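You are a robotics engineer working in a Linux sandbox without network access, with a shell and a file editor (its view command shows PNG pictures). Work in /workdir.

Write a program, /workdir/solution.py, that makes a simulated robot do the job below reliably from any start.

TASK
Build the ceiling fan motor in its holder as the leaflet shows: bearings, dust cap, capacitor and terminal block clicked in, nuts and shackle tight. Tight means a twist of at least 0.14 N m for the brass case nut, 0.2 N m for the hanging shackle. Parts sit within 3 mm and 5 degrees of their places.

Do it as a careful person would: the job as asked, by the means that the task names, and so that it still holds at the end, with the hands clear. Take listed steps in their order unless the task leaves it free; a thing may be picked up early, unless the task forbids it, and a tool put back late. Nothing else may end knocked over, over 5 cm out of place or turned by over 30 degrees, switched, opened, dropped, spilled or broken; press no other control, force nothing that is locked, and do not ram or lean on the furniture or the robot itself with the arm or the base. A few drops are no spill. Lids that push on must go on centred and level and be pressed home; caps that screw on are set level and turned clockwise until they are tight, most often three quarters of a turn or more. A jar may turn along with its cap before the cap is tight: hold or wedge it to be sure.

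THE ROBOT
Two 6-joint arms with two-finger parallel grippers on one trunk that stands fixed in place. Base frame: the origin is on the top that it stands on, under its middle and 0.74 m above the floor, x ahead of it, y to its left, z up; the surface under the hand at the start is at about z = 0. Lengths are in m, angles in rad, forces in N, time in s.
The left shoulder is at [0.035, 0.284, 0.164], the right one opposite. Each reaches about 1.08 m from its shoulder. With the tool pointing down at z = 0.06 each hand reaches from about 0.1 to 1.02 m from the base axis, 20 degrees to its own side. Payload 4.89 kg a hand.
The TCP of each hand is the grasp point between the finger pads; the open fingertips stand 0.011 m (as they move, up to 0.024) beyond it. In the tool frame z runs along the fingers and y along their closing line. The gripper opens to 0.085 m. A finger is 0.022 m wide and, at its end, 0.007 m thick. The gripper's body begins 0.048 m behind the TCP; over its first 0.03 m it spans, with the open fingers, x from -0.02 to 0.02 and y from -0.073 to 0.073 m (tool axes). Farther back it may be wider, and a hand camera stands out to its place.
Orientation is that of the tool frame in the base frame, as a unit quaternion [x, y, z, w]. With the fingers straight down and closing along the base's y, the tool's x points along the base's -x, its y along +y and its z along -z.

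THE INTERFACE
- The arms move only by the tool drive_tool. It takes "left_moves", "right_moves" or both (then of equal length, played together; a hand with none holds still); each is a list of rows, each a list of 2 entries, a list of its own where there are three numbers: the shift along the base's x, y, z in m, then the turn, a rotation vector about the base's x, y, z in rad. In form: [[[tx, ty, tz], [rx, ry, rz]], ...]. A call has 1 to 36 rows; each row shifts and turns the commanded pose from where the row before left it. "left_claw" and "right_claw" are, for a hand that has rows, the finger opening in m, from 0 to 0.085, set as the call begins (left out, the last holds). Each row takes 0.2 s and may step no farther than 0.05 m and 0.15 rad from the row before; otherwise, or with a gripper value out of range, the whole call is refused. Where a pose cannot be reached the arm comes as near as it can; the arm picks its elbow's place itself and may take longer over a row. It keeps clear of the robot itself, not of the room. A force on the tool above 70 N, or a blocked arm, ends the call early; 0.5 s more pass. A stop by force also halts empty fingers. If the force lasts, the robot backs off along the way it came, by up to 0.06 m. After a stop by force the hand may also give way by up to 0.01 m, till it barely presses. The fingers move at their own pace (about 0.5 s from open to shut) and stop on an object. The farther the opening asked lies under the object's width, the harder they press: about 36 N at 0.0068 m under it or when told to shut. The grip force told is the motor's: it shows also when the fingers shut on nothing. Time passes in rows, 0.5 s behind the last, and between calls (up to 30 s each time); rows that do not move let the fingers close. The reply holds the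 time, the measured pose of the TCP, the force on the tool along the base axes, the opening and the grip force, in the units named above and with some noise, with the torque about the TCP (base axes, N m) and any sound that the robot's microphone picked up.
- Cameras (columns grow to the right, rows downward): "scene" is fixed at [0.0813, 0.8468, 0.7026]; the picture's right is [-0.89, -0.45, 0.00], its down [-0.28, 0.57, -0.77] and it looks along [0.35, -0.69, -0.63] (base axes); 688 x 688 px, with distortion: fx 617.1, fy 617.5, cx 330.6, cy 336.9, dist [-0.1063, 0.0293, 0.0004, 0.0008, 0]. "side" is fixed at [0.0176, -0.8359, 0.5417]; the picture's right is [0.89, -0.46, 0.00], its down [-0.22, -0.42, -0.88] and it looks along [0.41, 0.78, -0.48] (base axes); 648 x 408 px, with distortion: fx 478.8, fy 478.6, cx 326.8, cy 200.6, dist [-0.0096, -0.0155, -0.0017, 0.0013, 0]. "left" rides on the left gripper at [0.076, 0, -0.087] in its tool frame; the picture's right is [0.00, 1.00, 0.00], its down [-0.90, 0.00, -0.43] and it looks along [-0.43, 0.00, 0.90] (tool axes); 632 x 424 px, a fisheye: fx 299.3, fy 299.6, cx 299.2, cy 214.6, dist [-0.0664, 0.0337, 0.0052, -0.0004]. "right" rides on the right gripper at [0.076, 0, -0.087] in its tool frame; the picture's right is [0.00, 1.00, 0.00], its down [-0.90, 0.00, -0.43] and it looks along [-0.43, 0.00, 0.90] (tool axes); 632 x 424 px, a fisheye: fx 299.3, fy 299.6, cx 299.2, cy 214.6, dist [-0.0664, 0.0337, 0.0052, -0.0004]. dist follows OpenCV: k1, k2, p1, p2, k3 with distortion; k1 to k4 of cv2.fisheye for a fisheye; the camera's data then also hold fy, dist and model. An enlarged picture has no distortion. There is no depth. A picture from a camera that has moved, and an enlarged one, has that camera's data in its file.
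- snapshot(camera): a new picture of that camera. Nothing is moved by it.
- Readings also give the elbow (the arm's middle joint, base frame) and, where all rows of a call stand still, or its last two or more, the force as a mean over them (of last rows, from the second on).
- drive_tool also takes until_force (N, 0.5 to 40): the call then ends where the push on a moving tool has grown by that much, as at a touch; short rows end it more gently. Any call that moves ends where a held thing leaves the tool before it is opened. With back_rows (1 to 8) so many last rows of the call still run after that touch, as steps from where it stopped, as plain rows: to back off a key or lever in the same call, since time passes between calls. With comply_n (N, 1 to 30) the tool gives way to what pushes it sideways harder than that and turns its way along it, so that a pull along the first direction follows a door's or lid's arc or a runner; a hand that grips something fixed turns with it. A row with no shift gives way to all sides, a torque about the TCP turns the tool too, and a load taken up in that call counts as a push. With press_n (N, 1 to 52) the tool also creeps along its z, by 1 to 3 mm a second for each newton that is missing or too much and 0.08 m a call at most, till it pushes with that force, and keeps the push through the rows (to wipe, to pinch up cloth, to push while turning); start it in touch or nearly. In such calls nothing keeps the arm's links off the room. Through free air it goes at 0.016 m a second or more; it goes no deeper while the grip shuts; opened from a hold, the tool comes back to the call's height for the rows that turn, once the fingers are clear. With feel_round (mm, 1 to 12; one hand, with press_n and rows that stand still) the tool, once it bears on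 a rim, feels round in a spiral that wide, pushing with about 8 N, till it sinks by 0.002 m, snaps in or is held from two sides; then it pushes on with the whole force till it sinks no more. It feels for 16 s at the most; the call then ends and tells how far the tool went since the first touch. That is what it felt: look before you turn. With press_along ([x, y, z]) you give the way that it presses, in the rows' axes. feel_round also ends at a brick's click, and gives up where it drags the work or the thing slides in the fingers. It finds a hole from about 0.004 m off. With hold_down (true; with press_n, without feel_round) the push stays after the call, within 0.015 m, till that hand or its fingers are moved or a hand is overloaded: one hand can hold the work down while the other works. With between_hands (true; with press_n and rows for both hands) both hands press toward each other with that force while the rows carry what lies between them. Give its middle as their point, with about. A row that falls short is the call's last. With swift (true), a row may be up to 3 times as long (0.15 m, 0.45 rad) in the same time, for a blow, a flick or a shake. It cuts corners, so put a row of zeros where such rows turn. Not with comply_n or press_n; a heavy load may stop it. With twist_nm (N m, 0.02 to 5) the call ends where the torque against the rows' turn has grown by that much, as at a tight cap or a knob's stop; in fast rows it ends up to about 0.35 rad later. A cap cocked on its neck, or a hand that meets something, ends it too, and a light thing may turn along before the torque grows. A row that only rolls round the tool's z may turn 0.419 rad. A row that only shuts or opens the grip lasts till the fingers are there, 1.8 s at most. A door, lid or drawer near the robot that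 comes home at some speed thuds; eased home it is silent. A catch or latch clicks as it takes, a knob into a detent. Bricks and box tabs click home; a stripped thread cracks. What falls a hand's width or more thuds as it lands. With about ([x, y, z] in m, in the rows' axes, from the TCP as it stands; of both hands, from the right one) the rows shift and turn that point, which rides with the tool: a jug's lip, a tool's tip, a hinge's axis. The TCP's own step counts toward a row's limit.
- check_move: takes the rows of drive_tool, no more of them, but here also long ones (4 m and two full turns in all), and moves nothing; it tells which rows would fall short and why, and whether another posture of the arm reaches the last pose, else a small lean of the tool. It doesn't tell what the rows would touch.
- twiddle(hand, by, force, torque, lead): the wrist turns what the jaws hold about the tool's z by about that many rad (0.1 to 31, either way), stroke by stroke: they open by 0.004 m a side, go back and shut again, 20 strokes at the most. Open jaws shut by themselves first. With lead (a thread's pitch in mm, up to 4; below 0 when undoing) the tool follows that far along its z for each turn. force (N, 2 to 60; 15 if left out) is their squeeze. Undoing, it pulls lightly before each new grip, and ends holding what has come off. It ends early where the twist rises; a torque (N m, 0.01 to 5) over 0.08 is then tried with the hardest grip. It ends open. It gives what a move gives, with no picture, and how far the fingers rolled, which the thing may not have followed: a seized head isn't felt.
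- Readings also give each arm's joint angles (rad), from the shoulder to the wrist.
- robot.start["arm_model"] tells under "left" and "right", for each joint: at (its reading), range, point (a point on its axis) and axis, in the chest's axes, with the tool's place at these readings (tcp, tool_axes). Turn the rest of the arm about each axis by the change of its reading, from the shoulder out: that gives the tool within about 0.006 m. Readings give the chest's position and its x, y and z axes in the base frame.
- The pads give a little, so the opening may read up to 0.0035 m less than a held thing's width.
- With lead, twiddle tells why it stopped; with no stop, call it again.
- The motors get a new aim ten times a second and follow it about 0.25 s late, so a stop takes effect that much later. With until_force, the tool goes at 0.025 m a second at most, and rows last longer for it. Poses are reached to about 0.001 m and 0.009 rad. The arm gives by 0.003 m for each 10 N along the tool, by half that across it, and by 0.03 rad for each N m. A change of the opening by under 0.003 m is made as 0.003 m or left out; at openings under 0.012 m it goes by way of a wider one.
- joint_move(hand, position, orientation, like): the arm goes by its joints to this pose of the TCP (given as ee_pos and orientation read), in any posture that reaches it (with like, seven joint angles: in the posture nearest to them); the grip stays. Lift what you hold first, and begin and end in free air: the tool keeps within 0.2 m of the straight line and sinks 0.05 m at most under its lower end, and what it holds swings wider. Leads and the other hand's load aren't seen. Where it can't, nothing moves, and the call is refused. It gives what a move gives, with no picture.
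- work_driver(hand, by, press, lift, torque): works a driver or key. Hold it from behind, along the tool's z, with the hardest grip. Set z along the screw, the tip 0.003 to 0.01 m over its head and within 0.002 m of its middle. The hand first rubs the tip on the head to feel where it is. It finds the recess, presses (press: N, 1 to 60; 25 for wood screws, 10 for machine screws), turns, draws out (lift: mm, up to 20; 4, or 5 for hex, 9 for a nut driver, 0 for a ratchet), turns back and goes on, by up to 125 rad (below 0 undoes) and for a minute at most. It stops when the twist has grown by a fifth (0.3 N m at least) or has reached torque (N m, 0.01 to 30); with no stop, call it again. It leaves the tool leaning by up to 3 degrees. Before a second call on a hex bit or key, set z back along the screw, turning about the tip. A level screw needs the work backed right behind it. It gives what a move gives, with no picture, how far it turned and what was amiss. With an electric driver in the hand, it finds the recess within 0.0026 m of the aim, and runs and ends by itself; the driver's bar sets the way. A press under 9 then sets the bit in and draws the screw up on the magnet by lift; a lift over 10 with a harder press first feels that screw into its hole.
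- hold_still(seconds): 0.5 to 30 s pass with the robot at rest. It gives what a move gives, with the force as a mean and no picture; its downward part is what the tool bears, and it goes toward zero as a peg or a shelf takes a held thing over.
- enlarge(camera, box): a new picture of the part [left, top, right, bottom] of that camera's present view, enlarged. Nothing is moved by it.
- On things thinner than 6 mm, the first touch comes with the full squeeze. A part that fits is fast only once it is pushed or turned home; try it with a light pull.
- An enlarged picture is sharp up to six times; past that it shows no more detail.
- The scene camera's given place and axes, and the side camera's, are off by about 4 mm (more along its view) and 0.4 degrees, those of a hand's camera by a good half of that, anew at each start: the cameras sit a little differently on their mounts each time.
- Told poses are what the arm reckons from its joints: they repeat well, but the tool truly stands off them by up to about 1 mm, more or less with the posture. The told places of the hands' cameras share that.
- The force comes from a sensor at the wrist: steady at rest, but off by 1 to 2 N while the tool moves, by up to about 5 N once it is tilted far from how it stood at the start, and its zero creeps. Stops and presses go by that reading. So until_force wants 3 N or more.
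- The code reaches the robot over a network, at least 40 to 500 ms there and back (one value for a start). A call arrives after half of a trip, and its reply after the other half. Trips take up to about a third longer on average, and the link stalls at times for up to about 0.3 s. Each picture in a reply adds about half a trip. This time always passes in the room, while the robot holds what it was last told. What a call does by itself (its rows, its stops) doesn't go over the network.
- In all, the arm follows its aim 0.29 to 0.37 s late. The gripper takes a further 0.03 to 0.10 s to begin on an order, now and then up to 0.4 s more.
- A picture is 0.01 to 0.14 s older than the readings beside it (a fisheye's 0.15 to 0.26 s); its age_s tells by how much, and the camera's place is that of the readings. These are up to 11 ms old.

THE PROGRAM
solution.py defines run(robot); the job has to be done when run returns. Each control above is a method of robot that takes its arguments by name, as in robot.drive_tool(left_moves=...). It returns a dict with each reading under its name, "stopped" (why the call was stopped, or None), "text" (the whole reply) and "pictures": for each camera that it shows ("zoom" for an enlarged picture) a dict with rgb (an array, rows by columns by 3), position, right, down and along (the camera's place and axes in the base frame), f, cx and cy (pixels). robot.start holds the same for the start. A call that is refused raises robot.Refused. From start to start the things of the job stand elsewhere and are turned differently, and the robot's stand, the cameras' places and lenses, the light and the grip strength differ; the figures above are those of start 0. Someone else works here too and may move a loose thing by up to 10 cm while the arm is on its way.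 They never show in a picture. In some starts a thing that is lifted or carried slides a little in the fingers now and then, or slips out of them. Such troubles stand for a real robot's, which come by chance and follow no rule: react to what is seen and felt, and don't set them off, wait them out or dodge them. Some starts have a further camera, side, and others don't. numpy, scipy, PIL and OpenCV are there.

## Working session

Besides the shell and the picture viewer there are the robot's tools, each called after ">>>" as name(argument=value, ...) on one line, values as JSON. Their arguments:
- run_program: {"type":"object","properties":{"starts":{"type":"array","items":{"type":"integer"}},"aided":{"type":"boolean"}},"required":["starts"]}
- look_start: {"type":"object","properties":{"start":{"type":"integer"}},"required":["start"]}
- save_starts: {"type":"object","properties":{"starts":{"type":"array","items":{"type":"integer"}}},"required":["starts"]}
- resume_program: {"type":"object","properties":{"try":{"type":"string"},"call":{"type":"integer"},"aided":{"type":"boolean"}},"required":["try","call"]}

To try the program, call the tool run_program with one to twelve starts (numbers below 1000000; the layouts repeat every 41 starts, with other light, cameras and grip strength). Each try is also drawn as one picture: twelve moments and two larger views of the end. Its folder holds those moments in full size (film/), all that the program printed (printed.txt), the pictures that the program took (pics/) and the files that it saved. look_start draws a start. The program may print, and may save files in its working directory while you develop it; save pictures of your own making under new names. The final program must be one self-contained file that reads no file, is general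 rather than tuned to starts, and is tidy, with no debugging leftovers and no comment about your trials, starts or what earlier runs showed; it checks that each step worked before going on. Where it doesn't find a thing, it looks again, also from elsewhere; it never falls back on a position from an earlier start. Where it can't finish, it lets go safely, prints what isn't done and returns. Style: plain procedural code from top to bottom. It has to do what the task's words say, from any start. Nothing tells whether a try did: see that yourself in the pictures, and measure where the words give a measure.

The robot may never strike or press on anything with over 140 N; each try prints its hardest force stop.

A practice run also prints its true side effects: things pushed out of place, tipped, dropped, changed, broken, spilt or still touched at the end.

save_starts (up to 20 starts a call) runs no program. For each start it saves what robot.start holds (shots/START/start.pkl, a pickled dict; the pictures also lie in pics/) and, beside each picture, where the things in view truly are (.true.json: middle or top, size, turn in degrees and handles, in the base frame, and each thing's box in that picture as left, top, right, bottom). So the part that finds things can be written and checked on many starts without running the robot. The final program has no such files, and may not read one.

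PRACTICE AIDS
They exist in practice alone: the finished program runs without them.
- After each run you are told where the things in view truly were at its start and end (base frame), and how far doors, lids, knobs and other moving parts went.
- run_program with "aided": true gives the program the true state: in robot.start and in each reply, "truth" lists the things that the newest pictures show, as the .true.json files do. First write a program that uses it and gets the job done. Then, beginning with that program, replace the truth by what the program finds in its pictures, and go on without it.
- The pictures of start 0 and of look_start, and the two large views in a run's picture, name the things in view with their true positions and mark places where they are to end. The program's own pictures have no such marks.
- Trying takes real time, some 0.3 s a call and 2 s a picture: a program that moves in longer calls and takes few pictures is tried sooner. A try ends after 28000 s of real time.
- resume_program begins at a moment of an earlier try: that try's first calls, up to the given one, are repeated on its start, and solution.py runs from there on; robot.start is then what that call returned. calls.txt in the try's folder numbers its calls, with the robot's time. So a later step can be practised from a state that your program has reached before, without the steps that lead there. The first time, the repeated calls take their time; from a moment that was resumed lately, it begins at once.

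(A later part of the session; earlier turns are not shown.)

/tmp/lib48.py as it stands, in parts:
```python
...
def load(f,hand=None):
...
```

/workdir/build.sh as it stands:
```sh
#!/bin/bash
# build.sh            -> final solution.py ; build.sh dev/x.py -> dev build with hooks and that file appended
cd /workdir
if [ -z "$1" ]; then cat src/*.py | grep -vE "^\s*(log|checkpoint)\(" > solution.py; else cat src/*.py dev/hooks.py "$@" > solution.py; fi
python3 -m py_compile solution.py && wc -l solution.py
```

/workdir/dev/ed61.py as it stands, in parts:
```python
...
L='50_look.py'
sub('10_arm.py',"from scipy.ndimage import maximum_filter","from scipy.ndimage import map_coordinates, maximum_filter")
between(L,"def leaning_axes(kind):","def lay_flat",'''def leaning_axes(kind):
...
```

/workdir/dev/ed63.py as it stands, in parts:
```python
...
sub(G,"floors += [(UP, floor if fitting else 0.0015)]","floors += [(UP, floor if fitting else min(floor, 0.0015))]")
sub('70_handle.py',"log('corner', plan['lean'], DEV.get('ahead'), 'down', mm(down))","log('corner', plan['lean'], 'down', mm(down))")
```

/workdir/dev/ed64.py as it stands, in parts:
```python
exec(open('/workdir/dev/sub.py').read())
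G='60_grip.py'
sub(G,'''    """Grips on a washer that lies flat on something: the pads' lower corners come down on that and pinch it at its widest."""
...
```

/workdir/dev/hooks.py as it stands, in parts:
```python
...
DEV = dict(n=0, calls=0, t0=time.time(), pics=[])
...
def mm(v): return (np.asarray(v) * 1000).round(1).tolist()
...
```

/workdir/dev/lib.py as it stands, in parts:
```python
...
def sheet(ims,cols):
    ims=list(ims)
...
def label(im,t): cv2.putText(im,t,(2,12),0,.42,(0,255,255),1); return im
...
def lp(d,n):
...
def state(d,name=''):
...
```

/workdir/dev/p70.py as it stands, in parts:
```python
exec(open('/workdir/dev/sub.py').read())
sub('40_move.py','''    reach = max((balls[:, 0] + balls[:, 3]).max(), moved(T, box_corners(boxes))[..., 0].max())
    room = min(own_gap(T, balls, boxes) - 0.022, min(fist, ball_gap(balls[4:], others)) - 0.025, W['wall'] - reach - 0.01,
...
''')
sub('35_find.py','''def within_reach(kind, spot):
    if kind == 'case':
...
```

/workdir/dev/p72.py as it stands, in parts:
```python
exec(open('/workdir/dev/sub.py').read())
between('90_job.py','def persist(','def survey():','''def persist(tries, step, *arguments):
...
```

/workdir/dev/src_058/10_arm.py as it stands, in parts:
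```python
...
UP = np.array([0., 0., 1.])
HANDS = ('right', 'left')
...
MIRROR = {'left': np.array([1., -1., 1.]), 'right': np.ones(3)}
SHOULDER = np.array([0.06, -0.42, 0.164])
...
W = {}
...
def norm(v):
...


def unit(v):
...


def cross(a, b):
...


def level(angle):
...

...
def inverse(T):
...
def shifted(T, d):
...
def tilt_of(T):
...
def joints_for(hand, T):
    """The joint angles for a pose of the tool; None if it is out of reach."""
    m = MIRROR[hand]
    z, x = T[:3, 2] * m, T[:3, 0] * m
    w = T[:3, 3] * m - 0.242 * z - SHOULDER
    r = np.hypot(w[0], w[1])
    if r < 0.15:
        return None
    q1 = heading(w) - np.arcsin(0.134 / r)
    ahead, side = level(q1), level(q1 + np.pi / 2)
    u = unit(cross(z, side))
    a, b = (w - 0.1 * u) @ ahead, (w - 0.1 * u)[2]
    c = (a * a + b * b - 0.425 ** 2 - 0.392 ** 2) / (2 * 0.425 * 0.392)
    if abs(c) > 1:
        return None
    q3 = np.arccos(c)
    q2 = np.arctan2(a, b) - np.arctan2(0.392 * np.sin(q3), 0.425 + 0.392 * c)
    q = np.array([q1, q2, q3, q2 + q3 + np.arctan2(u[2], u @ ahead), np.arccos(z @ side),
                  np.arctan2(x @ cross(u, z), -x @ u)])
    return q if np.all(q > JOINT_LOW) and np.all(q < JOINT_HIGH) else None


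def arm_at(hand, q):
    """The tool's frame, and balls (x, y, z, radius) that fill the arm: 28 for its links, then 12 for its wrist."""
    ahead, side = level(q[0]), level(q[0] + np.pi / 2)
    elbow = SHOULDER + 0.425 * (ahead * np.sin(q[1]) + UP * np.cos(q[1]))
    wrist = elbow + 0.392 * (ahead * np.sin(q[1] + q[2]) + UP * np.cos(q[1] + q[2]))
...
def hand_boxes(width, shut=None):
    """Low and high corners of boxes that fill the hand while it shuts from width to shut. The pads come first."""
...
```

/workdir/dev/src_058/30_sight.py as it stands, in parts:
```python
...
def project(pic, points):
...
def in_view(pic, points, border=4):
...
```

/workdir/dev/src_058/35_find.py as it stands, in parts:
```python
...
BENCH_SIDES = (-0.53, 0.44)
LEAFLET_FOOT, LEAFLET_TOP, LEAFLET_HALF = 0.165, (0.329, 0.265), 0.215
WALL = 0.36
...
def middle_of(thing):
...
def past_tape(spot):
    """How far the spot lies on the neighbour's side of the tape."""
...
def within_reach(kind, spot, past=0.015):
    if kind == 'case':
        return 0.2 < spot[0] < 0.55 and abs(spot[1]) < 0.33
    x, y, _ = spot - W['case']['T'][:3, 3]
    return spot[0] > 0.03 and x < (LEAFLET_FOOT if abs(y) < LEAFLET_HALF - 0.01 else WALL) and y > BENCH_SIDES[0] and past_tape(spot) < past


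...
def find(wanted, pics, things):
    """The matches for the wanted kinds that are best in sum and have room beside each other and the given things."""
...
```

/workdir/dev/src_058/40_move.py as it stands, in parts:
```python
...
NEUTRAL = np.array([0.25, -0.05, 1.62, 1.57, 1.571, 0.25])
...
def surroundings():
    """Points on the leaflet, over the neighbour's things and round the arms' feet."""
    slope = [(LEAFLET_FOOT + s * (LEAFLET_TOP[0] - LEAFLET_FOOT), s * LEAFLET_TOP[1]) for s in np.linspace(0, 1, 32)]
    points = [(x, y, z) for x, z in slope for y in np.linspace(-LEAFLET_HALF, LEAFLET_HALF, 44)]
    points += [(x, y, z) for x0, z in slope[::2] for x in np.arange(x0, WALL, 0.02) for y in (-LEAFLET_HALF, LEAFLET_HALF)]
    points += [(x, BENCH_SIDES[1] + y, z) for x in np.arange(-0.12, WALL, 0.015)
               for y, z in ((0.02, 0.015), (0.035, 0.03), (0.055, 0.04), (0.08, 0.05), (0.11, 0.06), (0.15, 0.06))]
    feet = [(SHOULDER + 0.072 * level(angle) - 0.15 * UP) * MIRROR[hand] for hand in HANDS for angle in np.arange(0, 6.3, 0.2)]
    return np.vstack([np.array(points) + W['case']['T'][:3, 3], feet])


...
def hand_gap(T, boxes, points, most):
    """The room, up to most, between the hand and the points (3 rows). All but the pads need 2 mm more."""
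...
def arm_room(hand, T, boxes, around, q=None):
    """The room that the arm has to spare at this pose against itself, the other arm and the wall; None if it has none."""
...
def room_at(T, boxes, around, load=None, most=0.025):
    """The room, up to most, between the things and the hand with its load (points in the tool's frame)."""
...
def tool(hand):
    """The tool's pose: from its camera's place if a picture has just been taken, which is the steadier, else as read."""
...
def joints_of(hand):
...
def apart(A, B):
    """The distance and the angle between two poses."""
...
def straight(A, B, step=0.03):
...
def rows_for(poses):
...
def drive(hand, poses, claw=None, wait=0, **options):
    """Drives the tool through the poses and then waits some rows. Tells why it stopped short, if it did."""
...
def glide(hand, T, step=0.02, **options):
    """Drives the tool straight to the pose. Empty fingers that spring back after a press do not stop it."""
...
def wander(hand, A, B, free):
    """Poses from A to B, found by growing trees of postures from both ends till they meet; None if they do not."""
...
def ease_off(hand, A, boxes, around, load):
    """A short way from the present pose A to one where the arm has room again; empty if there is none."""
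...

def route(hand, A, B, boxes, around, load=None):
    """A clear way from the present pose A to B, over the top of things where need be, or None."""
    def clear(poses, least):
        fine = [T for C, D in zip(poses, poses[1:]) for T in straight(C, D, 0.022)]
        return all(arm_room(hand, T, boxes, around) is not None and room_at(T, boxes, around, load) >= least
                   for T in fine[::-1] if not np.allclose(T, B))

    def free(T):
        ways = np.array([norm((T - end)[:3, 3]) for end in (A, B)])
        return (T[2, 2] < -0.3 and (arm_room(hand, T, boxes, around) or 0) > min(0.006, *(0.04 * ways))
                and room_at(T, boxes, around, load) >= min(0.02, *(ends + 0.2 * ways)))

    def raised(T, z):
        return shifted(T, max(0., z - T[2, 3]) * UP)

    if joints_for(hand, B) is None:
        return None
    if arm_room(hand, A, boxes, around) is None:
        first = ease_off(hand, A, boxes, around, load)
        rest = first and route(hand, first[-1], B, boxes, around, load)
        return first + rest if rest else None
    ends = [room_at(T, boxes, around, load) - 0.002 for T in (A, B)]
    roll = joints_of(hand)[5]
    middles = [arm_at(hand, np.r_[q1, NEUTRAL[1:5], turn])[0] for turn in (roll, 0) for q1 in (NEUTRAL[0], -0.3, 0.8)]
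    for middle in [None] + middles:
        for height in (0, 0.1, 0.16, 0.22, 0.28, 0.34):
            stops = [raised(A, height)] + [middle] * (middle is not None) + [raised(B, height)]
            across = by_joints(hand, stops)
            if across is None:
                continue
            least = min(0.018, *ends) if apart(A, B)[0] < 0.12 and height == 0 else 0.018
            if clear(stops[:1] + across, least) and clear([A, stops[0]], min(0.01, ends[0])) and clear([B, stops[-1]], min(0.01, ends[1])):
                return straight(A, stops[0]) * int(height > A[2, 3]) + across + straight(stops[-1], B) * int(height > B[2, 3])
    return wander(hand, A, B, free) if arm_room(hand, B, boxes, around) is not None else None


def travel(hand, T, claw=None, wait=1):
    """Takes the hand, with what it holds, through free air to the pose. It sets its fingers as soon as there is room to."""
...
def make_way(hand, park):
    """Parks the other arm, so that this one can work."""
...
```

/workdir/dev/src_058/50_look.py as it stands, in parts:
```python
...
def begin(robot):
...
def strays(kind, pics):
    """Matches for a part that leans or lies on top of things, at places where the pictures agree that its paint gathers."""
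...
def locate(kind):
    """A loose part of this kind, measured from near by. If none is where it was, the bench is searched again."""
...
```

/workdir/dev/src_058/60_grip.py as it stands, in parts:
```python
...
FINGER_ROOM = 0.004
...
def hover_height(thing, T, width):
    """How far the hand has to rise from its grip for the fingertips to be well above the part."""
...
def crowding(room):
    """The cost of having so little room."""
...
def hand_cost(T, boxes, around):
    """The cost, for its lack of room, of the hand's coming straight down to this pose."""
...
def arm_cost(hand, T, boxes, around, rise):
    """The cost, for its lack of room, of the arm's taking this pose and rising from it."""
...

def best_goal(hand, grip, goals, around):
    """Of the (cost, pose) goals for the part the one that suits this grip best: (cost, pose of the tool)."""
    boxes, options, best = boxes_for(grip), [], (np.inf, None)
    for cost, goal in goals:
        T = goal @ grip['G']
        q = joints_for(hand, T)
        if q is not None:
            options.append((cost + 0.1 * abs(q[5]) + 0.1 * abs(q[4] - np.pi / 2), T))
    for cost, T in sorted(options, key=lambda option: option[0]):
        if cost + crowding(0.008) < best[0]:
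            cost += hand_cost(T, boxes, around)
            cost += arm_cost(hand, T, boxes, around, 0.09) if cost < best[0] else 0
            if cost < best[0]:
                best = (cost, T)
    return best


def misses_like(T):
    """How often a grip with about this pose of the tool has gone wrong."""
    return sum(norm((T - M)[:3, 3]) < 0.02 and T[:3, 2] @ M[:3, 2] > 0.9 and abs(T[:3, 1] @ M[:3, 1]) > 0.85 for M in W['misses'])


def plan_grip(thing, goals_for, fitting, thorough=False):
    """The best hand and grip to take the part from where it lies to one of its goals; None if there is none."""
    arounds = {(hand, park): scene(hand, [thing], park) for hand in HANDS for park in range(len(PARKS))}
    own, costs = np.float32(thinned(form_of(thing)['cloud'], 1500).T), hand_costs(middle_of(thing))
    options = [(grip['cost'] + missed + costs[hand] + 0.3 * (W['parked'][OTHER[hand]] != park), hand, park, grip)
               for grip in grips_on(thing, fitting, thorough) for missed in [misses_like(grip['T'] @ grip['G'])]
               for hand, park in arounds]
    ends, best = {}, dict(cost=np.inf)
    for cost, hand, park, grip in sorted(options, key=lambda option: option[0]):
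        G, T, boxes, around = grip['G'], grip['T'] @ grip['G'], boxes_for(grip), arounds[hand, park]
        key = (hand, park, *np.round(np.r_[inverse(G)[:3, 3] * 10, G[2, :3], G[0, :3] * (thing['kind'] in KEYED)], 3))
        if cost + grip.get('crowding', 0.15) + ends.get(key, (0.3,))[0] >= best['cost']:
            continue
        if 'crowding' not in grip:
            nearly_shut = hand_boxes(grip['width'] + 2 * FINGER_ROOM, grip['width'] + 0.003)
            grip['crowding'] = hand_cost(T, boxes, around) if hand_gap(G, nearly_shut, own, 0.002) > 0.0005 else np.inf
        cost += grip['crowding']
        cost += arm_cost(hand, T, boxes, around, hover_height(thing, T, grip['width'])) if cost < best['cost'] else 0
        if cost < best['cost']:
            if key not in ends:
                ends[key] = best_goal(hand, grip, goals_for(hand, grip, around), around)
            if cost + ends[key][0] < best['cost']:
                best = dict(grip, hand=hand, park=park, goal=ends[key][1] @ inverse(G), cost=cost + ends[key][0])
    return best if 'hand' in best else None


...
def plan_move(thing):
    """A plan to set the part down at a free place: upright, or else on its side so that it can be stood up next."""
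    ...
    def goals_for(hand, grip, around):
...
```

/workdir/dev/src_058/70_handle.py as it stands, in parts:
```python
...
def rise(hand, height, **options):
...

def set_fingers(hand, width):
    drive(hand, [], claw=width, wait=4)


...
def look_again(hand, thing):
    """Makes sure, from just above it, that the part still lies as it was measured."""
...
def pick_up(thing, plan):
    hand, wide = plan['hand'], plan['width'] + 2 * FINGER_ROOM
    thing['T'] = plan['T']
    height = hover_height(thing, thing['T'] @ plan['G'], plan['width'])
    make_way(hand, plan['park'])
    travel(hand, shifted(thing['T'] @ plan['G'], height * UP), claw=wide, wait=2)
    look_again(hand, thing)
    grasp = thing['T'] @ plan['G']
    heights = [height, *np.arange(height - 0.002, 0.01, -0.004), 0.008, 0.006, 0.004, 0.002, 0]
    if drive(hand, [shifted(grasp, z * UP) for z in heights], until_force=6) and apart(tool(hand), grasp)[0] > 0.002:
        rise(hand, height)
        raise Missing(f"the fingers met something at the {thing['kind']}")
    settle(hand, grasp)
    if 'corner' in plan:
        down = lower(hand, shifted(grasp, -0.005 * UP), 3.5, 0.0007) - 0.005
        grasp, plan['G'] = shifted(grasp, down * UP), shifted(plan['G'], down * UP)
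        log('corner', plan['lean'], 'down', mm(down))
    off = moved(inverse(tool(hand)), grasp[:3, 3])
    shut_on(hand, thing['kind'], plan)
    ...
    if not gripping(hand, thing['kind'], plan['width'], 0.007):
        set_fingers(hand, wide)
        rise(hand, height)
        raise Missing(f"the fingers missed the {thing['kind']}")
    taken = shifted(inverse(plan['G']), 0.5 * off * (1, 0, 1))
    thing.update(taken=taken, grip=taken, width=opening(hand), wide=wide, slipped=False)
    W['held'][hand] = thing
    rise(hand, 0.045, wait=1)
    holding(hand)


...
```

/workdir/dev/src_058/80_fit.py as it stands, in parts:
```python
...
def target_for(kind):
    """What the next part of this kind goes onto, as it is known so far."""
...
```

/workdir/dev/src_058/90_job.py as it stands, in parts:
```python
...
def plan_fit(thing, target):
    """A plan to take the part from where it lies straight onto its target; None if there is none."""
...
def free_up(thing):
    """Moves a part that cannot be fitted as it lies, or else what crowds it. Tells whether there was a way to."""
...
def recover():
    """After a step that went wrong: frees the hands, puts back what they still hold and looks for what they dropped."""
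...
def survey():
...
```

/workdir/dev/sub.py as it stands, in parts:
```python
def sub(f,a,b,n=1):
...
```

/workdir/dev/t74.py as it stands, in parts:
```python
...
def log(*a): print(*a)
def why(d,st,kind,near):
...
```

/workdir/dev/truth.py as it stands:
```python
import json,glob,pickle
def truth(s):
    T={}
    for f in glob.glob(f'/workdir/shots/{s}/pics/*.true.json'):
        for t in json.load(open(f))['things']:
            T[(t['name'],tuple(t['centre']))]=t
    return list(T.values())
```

```bash
cd /workdir && python3 - <<'EOF'
exec(open('dev/sub.py').read())
sub('40_move.py','''    feet = [(SHOULDER + 0.072 * level(angle) - 0.15 * UP) * MIRROR[hand] for hand in HANDS for angle in np.arange(0, 6.3, 0.2)]
''','''    feet = [(SHOULDER * (1, 1, 0) + r * level(angle) + z * UP) * MIRROR[hand] for hand in HANDS for angle in np.arange(0, 6.3, 0.1)
            for r, z in ((0.072, 0.014), (0.088, 0.031), (0.102, 0.031), (0.102, 0.045), (0.102, 0.06), (0.1, 0.075))]
''')
sub('40_move.py','''def route(hand, A, B, boxes, around, load=None):
    """A clear way from the present pose A to B, over the top of things where need be, or None."""
    def clear(poses, least):
        fine = [T for C, D in zip(poses, poses[1:]) for T in straight(C, D, 0.022)]
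        return all(arm_room(hand, T, boxes, around) is not None and room_at(T, boxes, around, load) >= least
                   for T in fine[::-1] if not np.allclose(T, B))

    def free(T):
        ways = np.array([norm((T - end)[:3, 3]) for end in (A, B)])
        return (T[2, 2] < -0.3 and (arm_room(hand, T, boxes, around) or 0) > min(0.006, *(0.04 * ways))
                and room_at(T, boxes, around, load) >= min(0.02, *(ends + 0.2 * ways)))

    def raised(T, z):
        return shifted(T, max(0., z - T[2, 3]) * UP)

    if joints_for(hand, B) is None:
        return None
    if arm_room(hand, A, boxes, around) is None:
        first = ease_off(hand, A, boxes, around, load)
        rest = first and route(hand, first[-1], B, boxes, around, load)
        return first + rest if rest else None
    ends = [room_at(T, boxes, around, load) - 0.002 for T in (A, B)]
    roll = joints_of(hand)[5]
''','''def plain_way(hand, A, B, boxes, around, load=None):
    """A clear way from A to B, over the top of things and by the arm's neutral posture where need be, or None."""
    def clear(poses, least):
        fine = [T for C, D in zip(poses, poses[1:]) for T in straight(C, D, 0.022)]
        return all(arm_room(hand, T, boxes, around) is not None and room_at(T, boxes, around, load) >= least
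                   for T in fine[::-1] if not np.allclose(T, B))

    def raised(T, z):
        return shifted(T, max(0., z - T[2, 3]) * UP)

    ends = [room_at(T, boxes, around, load) - 0.002 for T in (A, B)]
    roll = joints_for(hand, A)[5]
''')
sub('40_move.py','''    return wander(hand, A, B, free) if arm_room(hand, B, boxes, around) is not None else None
''','''    return None


def route(hand, A, B, boxes, around, load=None):
    """A clear way from the present pose A to B, or None."""
    def free(T):
        ways = np.array([norm((T - end)[:3, 3]) for end in (A, B)])
        return (T[2, 2] < -0.3 and T[0, 3] > 0.02 and (arm_room(hand, T, boxes, around) or 0) > min(0.006, *(0.04 * ways))
                and room_at(T, boxes, around, load) >= min(0.02, *(ends + 0.2 * ways)))

    if joints_for(hand, B) is None:
        return None
    if arm_room(hand, A, boxes, around) is None:
        first = ease_off(hand, A, boxes, around, load)
        rest = first and route(hand, first[-1], B, boxes, around, load)
        return first + rest if rest else None
    poses, ends = plain_way(hand, A, B, boxes, around, load), [room_at(T, boxes, around, load) - 0.002 for T in (A, B)]
    return poses or (wander(hand, A, B, free) if arm_room(hand, B, boxes, around) is not None else None)
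''')
sub('10_arm.py','    if r < 0.15:\n','    if r < 0.19:\n')
sub('60_grip.py','''def misses_like(T):''','''def sidestep(thing, T):
    """How the hand moves level from its grip before it rises: not at all, unless the part lies close under an arm's foot."""
    out = min(((middle_of(thing) - SHOULDER * MIRROR[hand]) * (1, 1, 0) for hand in HANDS), key=norm)
    way = unit(cross(T[:3, 1], UP))
    return 0.025 * way * np.sign(way @ out) * (norm(out) < 0.125)


def misses_like(T):''')
sub('60_grip.py','''        if 'crowding' not in grip:
            nearly_shut = hand_boxes(grip['width'] + 2 * FINGER_ROOM, grip['width'] + 0.003)
            grip['crowding'] = hand_cost(T, boxes, around) if hand_gap(G, nearly_shut, own, 0.002) > 0.0005 else np.inf
        cost += grip['crowding']
        cost += arm_cost(hand, T, boxes, around, hover_height(thing, T, grip['width'])) if cost < best['cost'] else 0
        if cost < best['cost']:
            if key not in ends:
                ends[key] = best_goal(hand, grip, goals_for(hand, grip, around), around)
            if cost + ends[key][0] < best['cost']:
                best = dict(grip, hand=hand, park=park, goal=ends[key][1] @ inverse(G), cost=cost + ends[key][0])
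''','''        beside = shifted(T, sidestep(thing, T))
        if 'crowding' not in grip:
            nearly_shut = hand_boxes(grip['width'] + 2 * FINGER_ROOM, grip['width'] + 0.003)
            grip['crowding'] = hand_cost(beside, boxes, around) if hand_gap(G, nearly_shut, own, 0.002) > 0.0005 else np.inf
            if grip['crowding'] < np.inf:
                grip['crowding'] = max(grip['crowding'], crowding(room_at(T, boxes, around, most=0.01)))
        cost += grip['crowding']
        if cost < best['cost']:
            height = hover_height(thing, T, grip['width'])
            cost += arm_cost(hand, beside, boxes, around, height) if arm_room(hand, T, boxes, around) else np.inf
        if cost < best['cost']:
            if key not in ends:
                ends[key] = best_goal(hand, grip, goals_for(hand, grip, around), around)
            if cost + ends[key][0] < best['cost'] and boxed_in(hand, shifted(beside, height * UP), boxes, around):
                cost += np.inf if fitting else 3
            if cost + ends[key][0] < best['cost']:
                best = dict(grip, hand=hand, park=park, goal=ends[key][1] @ inverse(G), cost=cost + ends[key][0])
''')
sub('60_grip.py','''def best_goal(hand, grip, goals, around):''','''def boxed_in(hand, T, boxes, around):
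    """Tells whether the hand can only get to this pose by winding round the robot."""
    if arm_room(hand, shifted(T, 0.1 * UP), boxes, around) and joints_for(hand, T)[0] < 1.4:
        return False
    return plain_way(hand, arm_at(hand, NEUTRAL)[0], T, boxes, around) is None


def best_goal(hand, grip, goals, around):''')
sub('70_handle.py','''    height = hover_height(thing, thing['T'] @ plan['G'], plan['width'])
    make_way(hand, plan['park'])
    travel(hand, shifted(thing['T'] @ plan['G'], height * UP), claw=wide, wait=2)
    look_again(hand, thing)
    grasp = thing['T'] @ plan['G']
    heights = [height, *np.arange(height - 0.002, 0.01, -0.004), 0.008, 0.006, 0.004, 0.002, 0]
    if drive(hand, [shifted(grasp, z * UP) for z in heights], until_force=6) and apart(tool(hand), grasp)[0] > 0.002:
        rise(hand, height)
''','''    height, aside = hover_height(thing, thing['T'] @ plan['G'], plan['width']), sidestep(thing, thing['T'] @ plan['G'])
    make_way(hand, plan['park'])
    travel(hand, shifted(thing['T'] @ plan['G'], height * UP + aside), claw=wide, wait=2)
    look_again(hand, thing)
    grasp = thing['T'] @ plan['G']
    way = [z * UP + aside for z in (height, *np.arange(height - 0.002, 0.01, -0.004), 0.008, 0.006, 0.004, 0.002)]
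    way += [0.001 * UP + share * aside for share in np.arange(0.9, -0.01, -0.1) if aside.any()] + [np.zeros(3)]
    if drive(hand, [shifted(grasp, shift) for shift in way], until_force=6) and apart(tool(hand), grasp)[0] > 0.002:
        lift_off(hand, aside, height)
''')
sub('70_handle.py','''        set_fingers(hand, wide)
        rise(hand, height)
''','''        set_fingers(hand, wide)
        lift_off(hand, aside, height)
''')
sub('70_handle.py','''    rise(hand, 0.045, wait=1)
''','''    lift_off(hand, aside, 0.045)
''')
sub('70_handle.py','''def set_fingers(hand, width):''','''def lift_off(hand, aside, height):
    """Lifts the hand from a grip, after a step aside if it needs one."""
    if aside.any():
        glide(hand, shifted(W['aim'][hand], aside + 0.003 * UP), 0.004, until_force=8)
    rise(hand, height, wait=1)


def set_fingers(hand, width):''')
sub('35_find.py','''    return spot[0] > 0.03 and x < (LEAFLET_FOOT if abs(y) < LEAFLET_HALF - 0.01 else WALL) and y > BENCH_SIDES[0] and past_tape(spot) < past
''','''    ahead = LEAFLET_FOOT if abs(y) < LEAFLET_HALF - 0.01 else WALL
    return spot[0] > 0.03 and x < ahead and y > BENCH_SIDES[0] + 0.015 - past and past_tape(spot) < past
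''')
EOF
cat > dev/x1.py <<'EOF'
def run(robot):
    begin(robot); hand='right'
    try:
      if os.getcwd().endswith('74'):
        s=pickle.load(open(glob.glob('/workdir/runs/058_start74/state_0846*')[0],'rb'))['W']
        W['case']=s['case']; W['things']=s['things']; W['surroundings'],W['wall']=s['surroundings'],s['wall']
        make_way(hand,0)
        A=pickle.load(open('/workdir/runs/058_start74/p198.pkl','rb'))['tool']
        for k in (3,0,5,11,12):
            poses=pickle.load(open(f'/workdir/dev/path74_{k}.pkl','rb'))[:108]
            if k==3: travel(hand,A,claw=0.058)
            for part in (poses,poses[-2::-1]+[A]):
              for i in range(0,108,36):
                t=robot.check_move(right_moves=rows_for([W['aim'][hand]]+part[i:i+36]))['text']
                st=drive(hand,part[i:i+36]); T=part[i:i+36][-1]
                log(k,i,st,mm(apart(tool(hand),T)[0]),joints_of(hand).round(2),joints_for(hand,T),repr(t[:300]))
                if st or apart(tool(hand),T)[0]>0.01:
                    log(DEV['last']['text']); r=robot.hold_still(seconds=1); log(r['text']); return
      else:
        survey()
        for kind in ('terminal block','dust cap','shackle'):
            try:
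                thing=locate(kind); t0=time.process_time()
                plan=plan_fit(thing,target_for(kind)) if kind=='dust cap' else None
                log(kind,'fit plan',plan and [plan[k] for k in ('hand','park','lean','cost')],time.process_time()-t0)
                log(free_up(thing),time.process_time()-t0)
            except Trouble as e: log('TROUBLE',e); recover()
    except Exception: log('FATAL', traceback.format_exc())
EOF
grep -n "def target_for" -A28 src/80_fit.py | head -50; grep -n "TROUBLE\|found\|thud" runs/058_start92/log.txt | cut -c1-200 | head; grep -n "things" runs/058_start92/log.txt | head -1 | cut -c1-150
cat > dev/t97.py <<'EOF'
__name__='x'; exec(open('/workdir/dev/t74.py').read())
d='/workdir/runs/058_start74'
for st,kind,near in (('0846','dust cap',(0.086,-0.256)),('0943','terminal block',(0.16,-0.38))):
    th=why('058_start74',st,kind,near); W['misses']=[]; W['surroundings']=surroundings()
    t0=time.time(); plan=plan_fit(th,target_for(kind)); print('fit',plan and [plan[k] for k in ('hand','park','lean','cost')],time.time()-t0)
    plan=plan_move(th); print('move',plan and [plan[k] for k in ('hand','park','lean','cost')],time.time()-t0)
    if plan: T=plan['T']@plan['G']; print(mm(T[:3,3]),T[:3,2].round(2),joints_for(plan['hand'],T),mm(sidestep(th,T)))
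EOF
python3 dev/t97.py
```

```text
38:def target_for(kind):
39-    """What the next part of this kind goes onto, as it is known so far."""
40-    name = FITS[kind][0]
41-    if name.startswith('stud'):
42-        return dict(kind=name, T=W['case']['T'] @ frame(np.r_[STUDS[len(fitted(kind))], 0] * MM))
43-    return dict(kind=name, T=W['case']['T']) if name == 'shaft' else fitted(name)[0]
44-
45-
46-def seat(kind, target, height, yaw=0.):
47-    """The part's pose on its target with its foot at this height in mm."""
48-    return target['T'] @ frame(np.r_[POCKETS.get(kind, (0, 0)), height] * MM, rot(yaw * UP))
49-
50-
51-def yaws_for(kind):
52-    return np.radians(np.arange(0, 360, {'cover': 120, 'terminal block': 180}.get(kind, 15)))
53-
54-
55-def lookouts(hand, T):
56-    """Three poses in a row, where the open hand has room. The middle one is straight above the given one."""
57-    boxes, around = hand_boxes(0.085), scene(hand)
58-    for height in np.arange(0.02, 0.2, 0.01):
59-        poses = [shifted(T, height * UP + side * T[:3, 1]) for side in (-0.016, 0, 0.016)]
60-        if all(room_at(P, boxes, around) > 0.012 for P in poses):
61-            break
62-    return [P if (arm_room(hand, P, boxes, around) or 0) > 0.002 else poses[1] for P in poses]
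63-
64-
65-def play_of(kind):
66-    """How far sideways a thing in the holder may be found from its place. The carrier plate turns with the shaft."""
12:[67 196s]    drive_tool {} -> ['heard: thud', 'stopped in row 7 (right hand): the held thing left the tool; the commanded pose is now the measured one'] [377.5, -487.9, 221.7] F [-0.1, -0.4, 0.3] M
13:[67 196s] TROUBLE the right hand stopped on its way: stopped in row 7 (right hand): the held thing left the tool; the commanded pose is now the measured one 
15:[125 290s] found again red bearing 0.33 [354.7, 217.1, 38.4] 15.5
18:[201 427s] found again red bearing 0.33 [355.8, 216.0, 32.3] 15.0
3:[52 137s] things [('case', 0.75, [314.6, -20.3, 37.2]), ('holder', 0, [314.6, -20.3, 19.5]), ('cover', 0.86, [354.1, 215.1, 18.4]), ('canopy', 0.8, 
058_start74 [86.5, -256.1, 6.0] 0.0 case [314.9, 31.8, 0.0]
[('dust cap', [86.5, -256.1, 6.0]), ('sleeve', [156.4, -164.7, 13.4]), ('terminal block', [160.6, -384.5, 8.7]), ('shackle', [144.2, -248.0, 13.3])]
fit ['left', 1, 40, np.float64(4.099319405547774)] 6.6515843868255615
move ['left', 1, 20, np.float64(2.638397844949865)] 13.900432586669922
[85.4, -256.9, 25.2] [-0.28 -0.2  -0.94] [1.2124109  0.59765167 1.74216846 2.43833465 1.2353706  1.86248819] [0.0, 0.0, -0.0]
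058_start74 [161.1, -383.4, 8.5] 0.0 case [314.8, 31.6, 0.0]
[('terminal block', [161.1, -383.4, 8.5]), ('shackle', [144.0, -247.8, 13.3])]
fit None 0.14083433151245117
move ['right', 1, 60, np.float64(1.89450540110174)] 0.6650106906890869
[173.4, -380.0, 23.3] [-0.84 -0.23 -0.5 ] [-0.12647837  0.18275934  2.50760574  1.67797522  1.90795945 -0.20379865] [24.1, 6.6, -0.0]
```

```bash
cd /workdir && ./build.sh dev/go2.py dev/x1.py && sed -n 12,24p runs/058_start92/log.txt | cut -c1-220; cat > dev/t98.py <<'EOF'
exec(open('/workdir/dev/lib.py').read())
d='/workdir/runs/058_start92'; spot=np.array([0.401,-0.622,0.005]); ims=[]
for n in range(15,70):
    try: p=lp(d,n)
    except Exception: continue
    if p['call']>67 and in_view(p,spot,5) and len(ims)<6:
        im=p['rgb'][:,:,::-1].copy(); u,v=project(p,spot); cv2.circle(im,(int(u),int(v)),30,(0,255,0),1); ims.append(label(cv2.resize(im,(420,420)),str(n))); print(n,p['call'],mm(p['eye']))
sheet(ims,3)
EOF
python3 dev/t98.py
```

```text
2812 solution.py
[67 196s]    drive_tool {} -> ['heard: thud', 'stopped in row 7 (right hand): the held thing left the tool; the commanded pose is now the measured one'] [377.5, -487.9, 221.7] F [-0.1, -0.4, 0.3] M [0.07, -0.04, -0.01] w
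[67 196s] TROUBLE the right hand stopped on its way: stopped in row 7 (right hand): the held thing left the tool; the commanded pose is now the measured one 
[70 206s] == checkpoint recovered real 251s cpu 32s
[125 290s] found again red bearing 0.33 [354.7, 217.1, 38.4] 15.5
[129 296s] inspect red bearing -> NOT THERE p056 0.33 [354.7, 217.1, 38.4] moved 0.0 tilt 15.5 
[146 329s] things [('cover', 0.85, [354.1, 215.3, 18.3]), ('canopy', 0.8, [147.3, -30.5, 35.3]), ('rotor ring', 0.88, [544.2, 373.6, 9.8]), ('carrier plate', 0.7, [154.1, 187.7, 13.8]), ('blue bearing', 0.92, [567.9, -28
[201 427s] found again red bearing 0.33 [355.8, 216.0, 32.3] 15.0
[205 433s] inspect red bearing -> NOT THERE p093 0.33 [355.8, 216.0, 32.3] moved 0.0 tilt 15.0 
[207 442s] unfitted ['red bearing', 'rotor ring', 'stator', 'spacer', 'cover', 'washer', 'washer', 'washer', 'nut', 'nut', 'nut', 'blue bearing', 'dust cap', 'carrier plate', 'terminal block', 'capacitor', 'sleeve', 'can
28 70 [306.1, -489.7, 411.0]
29 72 [306.1, -489.7, 411.0]
30 74 [377.4, -429.4, 411.9]
31 76 [377.9, -549.3, 412.0]
32 78 [270.6, -421.3, 411.7]
34 82 [269.3, -480.6, 411.9]
```

View /workdir/dev/m.png

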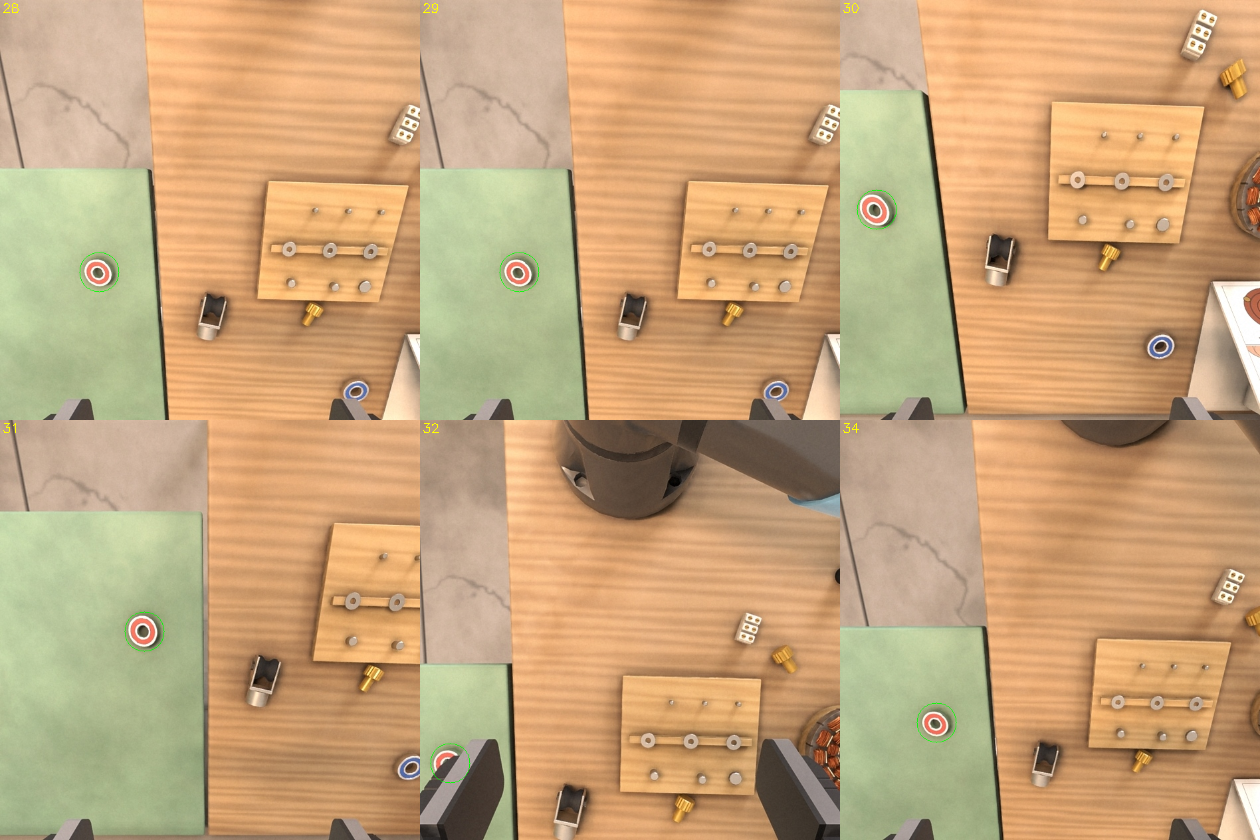

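>>> run_program(starts=[74,33])

```text
start 74: the program ran to its end; ended at 258 s after 63 calls; force stops 0; side effects: none; picture: runs/060_start74/film.png
truly, at the start (base frame, m): bright rotor ring middle [0.282, 0.41, 0.01], turned -95.0 degrees; rewound stator middle [0.378, -0.131, 0.082], turned -80.0 degrees; brass spacer middle [0.397, -0.379, 0.007], turned -145.0 degrees; small copper-brown cover middle [0.368, 0.244, 0.019], turned -91.0 degrees; case washer middle [0.393, -0.245, 0.021], turned -80.0 degrees; case washer middle [0.401, -0.29, 0.021], turned -80.0 degrees; case washer middle [0.408, -0.336, 0.021], turned -80.0 degrees; blue carrier plate middle [0.121, 0.007, 0.014], turned 89.0 degrees; black rubber sleeve middle [0.157, -0.166, 0.014], turned 93.0 degrees; copper-brown canopy middle [0.157, 0.195, 0.034], turned 71.0 degrees; red-sealed bearing middle [0.225, -0.273, 0.005], turned 10.0 degrees; brass case nut middle [0.278, -0.316, 0.01], turned -57.0 degrees; brass case nut middle [0.438, -0.25, 0.022], turned 6.0 degrees; brass case nut middle [0.252, -0.076, 0.01], turned 9.0 degrees; blue-sealed bearing middle [0.277, -0.213, 0.006], turned -38.0 degrees; steel dust cap middle [0.086, -0.257, 0.006], turned -75.0 degrees
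truly, at the end (base frame, m): bright rotor ring middle [0.282, 0.41, 0.01], turned -95.0 degrees; rewound stator middle [0.378, -0.131, 0.082], turned -80.0 degrees; brass spacer middle [0.397, -0.379, 0.007], turned -145.0 degrees; small copper-brown cover middle [0.368, 0.244, 0.019], turned -91.0 degrees; case washer middle [0.393, -0.245, 0.021], turned -80.0 degrees; case washer middle [0.401, -0.29, 0.021], turned -80.0 degrees; case washer middle [0.408, -0.336, 0.021], turned -80.0 degrees; blue carrier plate middle [0.121, 0.007, 0.014], turned 89.0 degrees; black rubber sleeve middle [0.157, -0.166, 0.014], turned 93.0 degrees; copper-brown canopy middle [0.157, 0.195, 0.034], turned 71.0 degrees; red-sealed bearing middle [0.225, -0.273, 0.005], turned 10.0 degrees; brass case nut middle [0.278, -0.316, 0.01], turned -57.0 degrees; brass case nut middle [0.438, -0.25, 0.022], turned 6.0 degrees; brass case nut middle [0.252, -0.076, 0.01], turned 9.0 degrees; blue-sealed bearing middle [0.277, -0.213, 0.006], turned -38.0 degrees; steel dust cap middle [0.086, -0.257, 0.006], turned -75.0 degrees

start 33: the program ran to its end; ended at 361 s after 106 calls; force stops 0; side effects: none; picture: runs/060_start33/film.png
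truly, at the start (base frame, m): bright rotor ring middle [0.282, 0.41, 0.01], turned -95.0 degrees; rewound stator middle [0.378, -0.131, 0.082], turned -80.0 degrees; brass spacer middle [0.397, -0.379, 0.007], turned -145.0 degrees; small copper-brown cover middle [0.368, 0.244, 0.019], turned -91.0 degrees; case washer middle [0.393, -0.245, 0.021], turned -80.0 degrees; case washer middle [0.401, -0.29, 0.021], turned -80.0 degrees; case washer middle [0.408, -0.336, 0.021], turned -80.0 degrees; blue carrier plate middle [0.121, 0.007, 0.014], turned 89.0 degrees; black rubber sleeve middle [0.157, -0.166, 0.014], turned 93.0 degrees; copper-brown canopy middle [0.157, 0.195, 0.034], turned 71.0 degrees; red-sealed bearing middle [0.225, -0.273, 0.005], turned 10.0 degrees; brass case nut middle [0.278, -0.316, 0.01], turned -57.0 degrees; brass case nut middle [0.438, -0.25, 0.022], turned 6.0 degrees; brass case nut middle [0.252, -0.076, 0.01], turned 9.0 degrees; blue-sealed bearing middle [0.277, -0.213, 0.006], turned -38.0 degrees; steel dust cap middle [0.086, -0.257, 0.006], turned -75.0 degrees
truly, at the end (base frame, m): bright rotor ring middle [0.282, 0.41, 0.01], turned -95.0 degrees; rewound stator middle [0.378, -0.131, 0.082], turned -80.0 degrees; brass spacer middle [0.397, -0.379, 0.007], turned -145.0 degrees; small copper-brown cover middle [0.368, 0.244, 0.019], turned -91.0 degrees; case washer middle [0.393, -0.245, 0.021], turned -80.0 degrees; case washer middle [0.401, -0.29, 0.021], turned -80.0 degrees; case washer middle [0.408, -0.336, 0.021], turned -80.0 degrees; blue carrier plate middle [0.121, 0.007, 0.014], turned 89.0 degrees; black rubber sleeve middle [0.157, -0.166, 0.014], turned 93.0 degrees; copper-brown canopy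 middle [0.157, 0.195, 0.034], turned 71.0 degrees; red-sealed bearing middle [0.225, -0.273, 0.005], turned 10.0 degrees; brass case nut middle [0.278, -0.316, 0.01], turned -57.0 degrees; brass case nut middle [0.438, -0.25, 0.022], turned 6.0 degrees; brass case nut middle [0.252, -0.076, 0.01], turned 9.0 degrees; blue-sealed bearing middle [0.277, -0.213, 0.006], turned -38.0 degrees; steel dust cap middle [0.515, 0.34, 0.006], turned -112.0 degrees
```

```bash
cd /workdir; cut -c1-260 runs/060_start74/log.txt | tail -32; tail -n +4 runs/060_start33/log.txt | cut -c1-300; cat > dev/t98.py <<'EOF'
exec(open('/workdir/dev/lib.py').read())
d='/workdir/runs/058_start92'; state(d,'0070')
pics=[lp(d,n) for n in (29,30,31)]
for t in strays('red bearing',pics): print(round(t['score'],2),mm(middle_of(t)),np.degrees(tilt_of(t['T'])))
print(find(['red bearing'],pics[:1],W['things']))
EOF
python3 dev/t98.py
```

```text
[4 22s] 3 0 None 0.3 [ 0.84 -0.1   1.85  1.33  2.13  0.01] [ 0.84807707 -0.10248656  1.85292864  1.33588431  2.12930463  0.01334529] 'every row is in reach'
[5 30s] 3 36 None 0.4 [ 1.   -0.83  2.01  2.16  2.09 -0.23] None 'every row is in reach'
[6 38s] 3 72 None 0.8 [ 2.35 -0.56  2.41  2.18  1.17 -0.72] [ 2.34544862 -0.55316465  2.40415337  2.17484941  1.17090238 -0.71803488] 'every row is in reach'
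[7 46s] 3 0 None 0.2 [ 1.   -0.83  2.    2.16  2.09 -0.23] None 'every row is in reach'
[8 54s] 3 36 None 0.7 [ 0.84 -0.1   1.86  1.34  2.13  0.01] [ 0.84807707 -0.10248656  1.85292864  1.33588431  2.12930463  0.01334529] 'every row is in reach'
[9 63s] 3 72 None 0.5 [0.82 0.73 0.96 0.65 1.55 0.01] [0.81619712 0.73413061 0.96003004 0.64907078 1.54691172 0.01456696] 'every row is in reach'
[10 71s] 0 0 None 0.8 [ 0.31 -0.2   1.02  1.45  1.43  0.35] [ 0.30994481 -0.19486297  1.01212024  1.45061785  1.42578925  0.35406678] 'every row is in reach'
[11 79s] 0 36 None 0.9 [ 1.75 -0.44  1.27  0.78  2.04 -0.1 ] [ 1.74787437 -0.43445452  1.26655509  0.78121147  2.03758863 -0.10108035] 'every row is in reach'
[12 87s] 0 72 None 0.4 [ 2.25  0.04  2.24  1.34  2.07 -0.4 ] [ 2.24890219  0.03913464  2.23545274  1.34539911  2.06663535 -0.4033146 ] 'every row is in reach'
[13 95s] 0 0 None 0.5 [ 1.75 -0.44  1.27  0.78  2.04 -0.11] [ 1.74787437 -0.43445452  1.26655509  0.78121147  2.03758863 -0.10108035] 'every row is in reach'
[14 103s] 0 36 None 0.9 [ 0.3  -0.2   1.01  1.45  1.43  0.35] [ 0.30994481 -0.19486297  1.01212024  1.45061785  1.42578925  0.35406678] 'every row is in reach'
[15 112s] 0 72 None 0.2 [0.82 0.73 0.96 0.65 1.55 0.01] [0.81619712 0.73413061 0.96003004 0.64907078 1.54691172 0.01456696] 'every row is in reach'
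[16 120s] 5 0 None 1.0 [ 0.71 -0.09  1.73  1.32  1.94  0.12] [ 0.71165225 -0.09199061  1.7247405   1.32091624  1.93315901  0.12432848] 'every row is in reach'
[17 128s] 5 36 None 0.6 [ 1.18 -0.38  1.64  1.64  2.15 -0.69] [ 1.18091897 -0.37736269  1.64017776  1.64106081  2.1558735  -0.68632637] 'every row is in reach'
[18 136s] 5 72 None 1.1 [ 2.1  -0.64  2.08  1.49  1.97 -1.11] [ 2.09742513 -0.64073852  2.07841252  1.49394839  1.97394526 -1.10590368] 'every row is in reach'
[19 144s] 5 0 None 0.2 [ 1.18 -0.38  1.64  1.64  2.16 -0.69] [ 1.18091897 -0.37736269  1.64017776  1.64106081  2.1558735  -0.68632637] 'every row is in reach'
[20 152s] 5 36 None 0.9 [ 0.71 -0.1   1.73  1.33  1.93  0.12] [ 0.71165225 -0.09199061  1.7247405   1.32091624  1.93315901  0.12432848] 'every row is in reach'
[21 160s] 5 72 None 0.3 [0.82 0.73 0.96 0.65 1.55 0.01] [0.81619712 0.73413061 0.96003004 0.64907078 1.54691172 0.01456696] 'every row is in reach'
[22 168s] 11 0 None 0.5 [ 0.85 -0.1   1.85  1.33  2.13  0.01] [ 0.84808621 -0.10025918  1.85058001  1.33252853  2.12926265  0.01204845] 'every row is in reach'
[23 176s] 11 36 None 0.6 [ 0.63 -0.27  1.87  2.31  1.8  -0.68] [ 0.62966249 -0.26784774  1.86336334  2.31121625  1.8033227  -0.66849277] 'every row is in reach'
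[24 185s] 11 72 None 0.6 [ 1.27 -1.14  2.72  2.02  2.13 -1.41] None 'every row is in reach'
[25 193s] 11 0 None 0.9 [ 0.63 -0.27  1.86  2.31  1.8  -0.68] [ 0.62966249 -0.26784774  1.86336334  2.31121625  1.8033227  -0.66849277] 'every row is in reach'
[26 201s] 11 36 None 0.6 [ 0.85 -0.1   1.85  1.34  2.13  0.01] [ 0.84808621 -0.10025918  1.85058001  1.33252853  2.12926265  0.01204845] 'every row is in reach'
[27 209s] 11 72 None 0.5 [0.81 0.73 0.96 0.65 1.55 0.01] [0.81619712 0.73413061 0.96003004 0.64907078 1.54691172 0.01456696] 'every row is in reach'
[28 217s] 12 0 None 0.6 [0.27 0.11 1.35 1.33 1.51 0.16] [0.27458882 0.10721308 1.34903697 1.33399596 1.50210196 0.16669954] 'every row is in reach'
[29 225s] 12 36 None 0.5 [ 0.66 -0.64  1.94  1.51  1.39 -0.41] [ 0.65905431 -0.63961369  1.94366528  1.51251816  1.39066279 -0.40688225] 'every row is in reach'
[30 233s] 12 72 None 0.3 [ 1.55 -0.75  2.15  1.64  1.79 -1.47] [ 1.54815173 -0.7479383   2.14902876  1.6406386   1.78299876 -1.4724357 ] 'every row is in reach'
[31 242s] 12 0 None 0.4 [ 0.65 -0.64  1.94  1.5   1.39 -0.42] [ 0.65905431 -0.63961369  1.94366528  1.51251816  1.39066279 -0.40688225] 'every row is in reach'
[32 250s] 12 36 None 0.8 [0.27 0.1  1.35 1.33 1.5  0.16] [0.27458882 0.10721308 1.34903697 1.33399596 1.50210196 0.16669954] 'every row is in reach'
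[33 258s] 12 72 None 0.7 [0.82 0.73 0.96 0.65 1.55 0.02] [0.81619712 0.73413061 0.96003004 0.64907078 1.54691172 0.01456696] 'every row is in reach'
[51 152s] survey lacks []
[51 152s] == checkpoint survey real 133s cpu 42s
[55 185s] inspect terminal block -> terminal block p023 0.76 [160.6, -384.7, 8.5] moved 1.5 tilt 0.0 
[55 185s] terminal block fit plan None 4.089999997347604e-06
[55 185s] move terminal block ['right', 1, 50] 2.07 [545.0, -305.0, 0.0]
[57 190s] hover terminal block p025 [0.69 0.69] here [0.0, -0.2, 0.0] [-0.0, 0.0, -0.1] best [0.1, -0.3, 0.0]
[59 198s] gripped [-0.2, 0.2, 0.1] width 16.1 15.4 35.1 [-0.9  0.4 -1.3]
[63 208s] in hand p026 0.51 (0.57, 36, [-0.4, -0.1, -0.3], [-0.0, -0.0, 0.1]) (0.63, 39, [-3.3, -0.0, 5.5], [-0.1, 6.8, 0.2])
[65 215s] set down 0.4
[67 219s] True 1.0996690129999962
[72 233s] inspect dust cap -> dust cap p027 0.85 [85.5, -256.9, 6.0] moved 1.4 tilt 0.0 
[72 233s] dust cap fit plan ['left', 1, 30, np.float64(2.4047391958419686)] 4.669669120999998
[72 233s] move dust cap ['left', 1, 20] 2.77 [515.0, 340.0, 0.0]
[76 263s] hover dust cap p029 [0.88 0.88] here [0.1, 0.4, -0.3] [-0.0, 0.1, 0.2] best [0.1, 0.4, -0.3]
[78 269s] gripped [-0.2, 0.3, -0.4] width 49.6 50.0 34.6 [-0.4  1.   0.1]
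[82 281s] in hand p030 0.72 (0.74, 84, [-0.1, 0.2, -0.1], [0.0, 0.0, 0.0]) (0.75, 84, [-0.2, 0.2, -0.0], [0.0, -0.1, -0.0])
[84 288s] set down -0.4
[86 292s] True 11.034869516999997
[92 313s] inspect shackle -> shackle p031 0.58 [143.2, -248.6, 13.3] moved 2.4 tilt 90.0 
[92 313s] shackle fit plan None 7.260000003839195e-06
[92 313s] move shackle ['right', 0, -30] 4.69 [575.0, -367.6, 13.3]
[95 330s] hover shackle p033 [0.52 0.56] here [0.2, -0.1, -0.2] [-0.2, -0.1, -0.8] best [0.6, 0.1, -0.1]
[98 338s] gripped [0.4, 0.0, -0.5] width 54.0 54.9 35.2 [1.  0.1 1.1]
[102 350s] in hand p034 0.26 (0.28, 14, [0.4, -0.6, 0.3], [-0.1, -0.0, 0.2]) (0.31, 18, [1.3, -0.9, -0.7], [-1.1, 2.6, 1.0])
[104 357s] set down -0.1
[106 361s] True 2.2098723459999974
0.91 [400.7, -623.3, 4.1] 0.7936181368492649
[]
```

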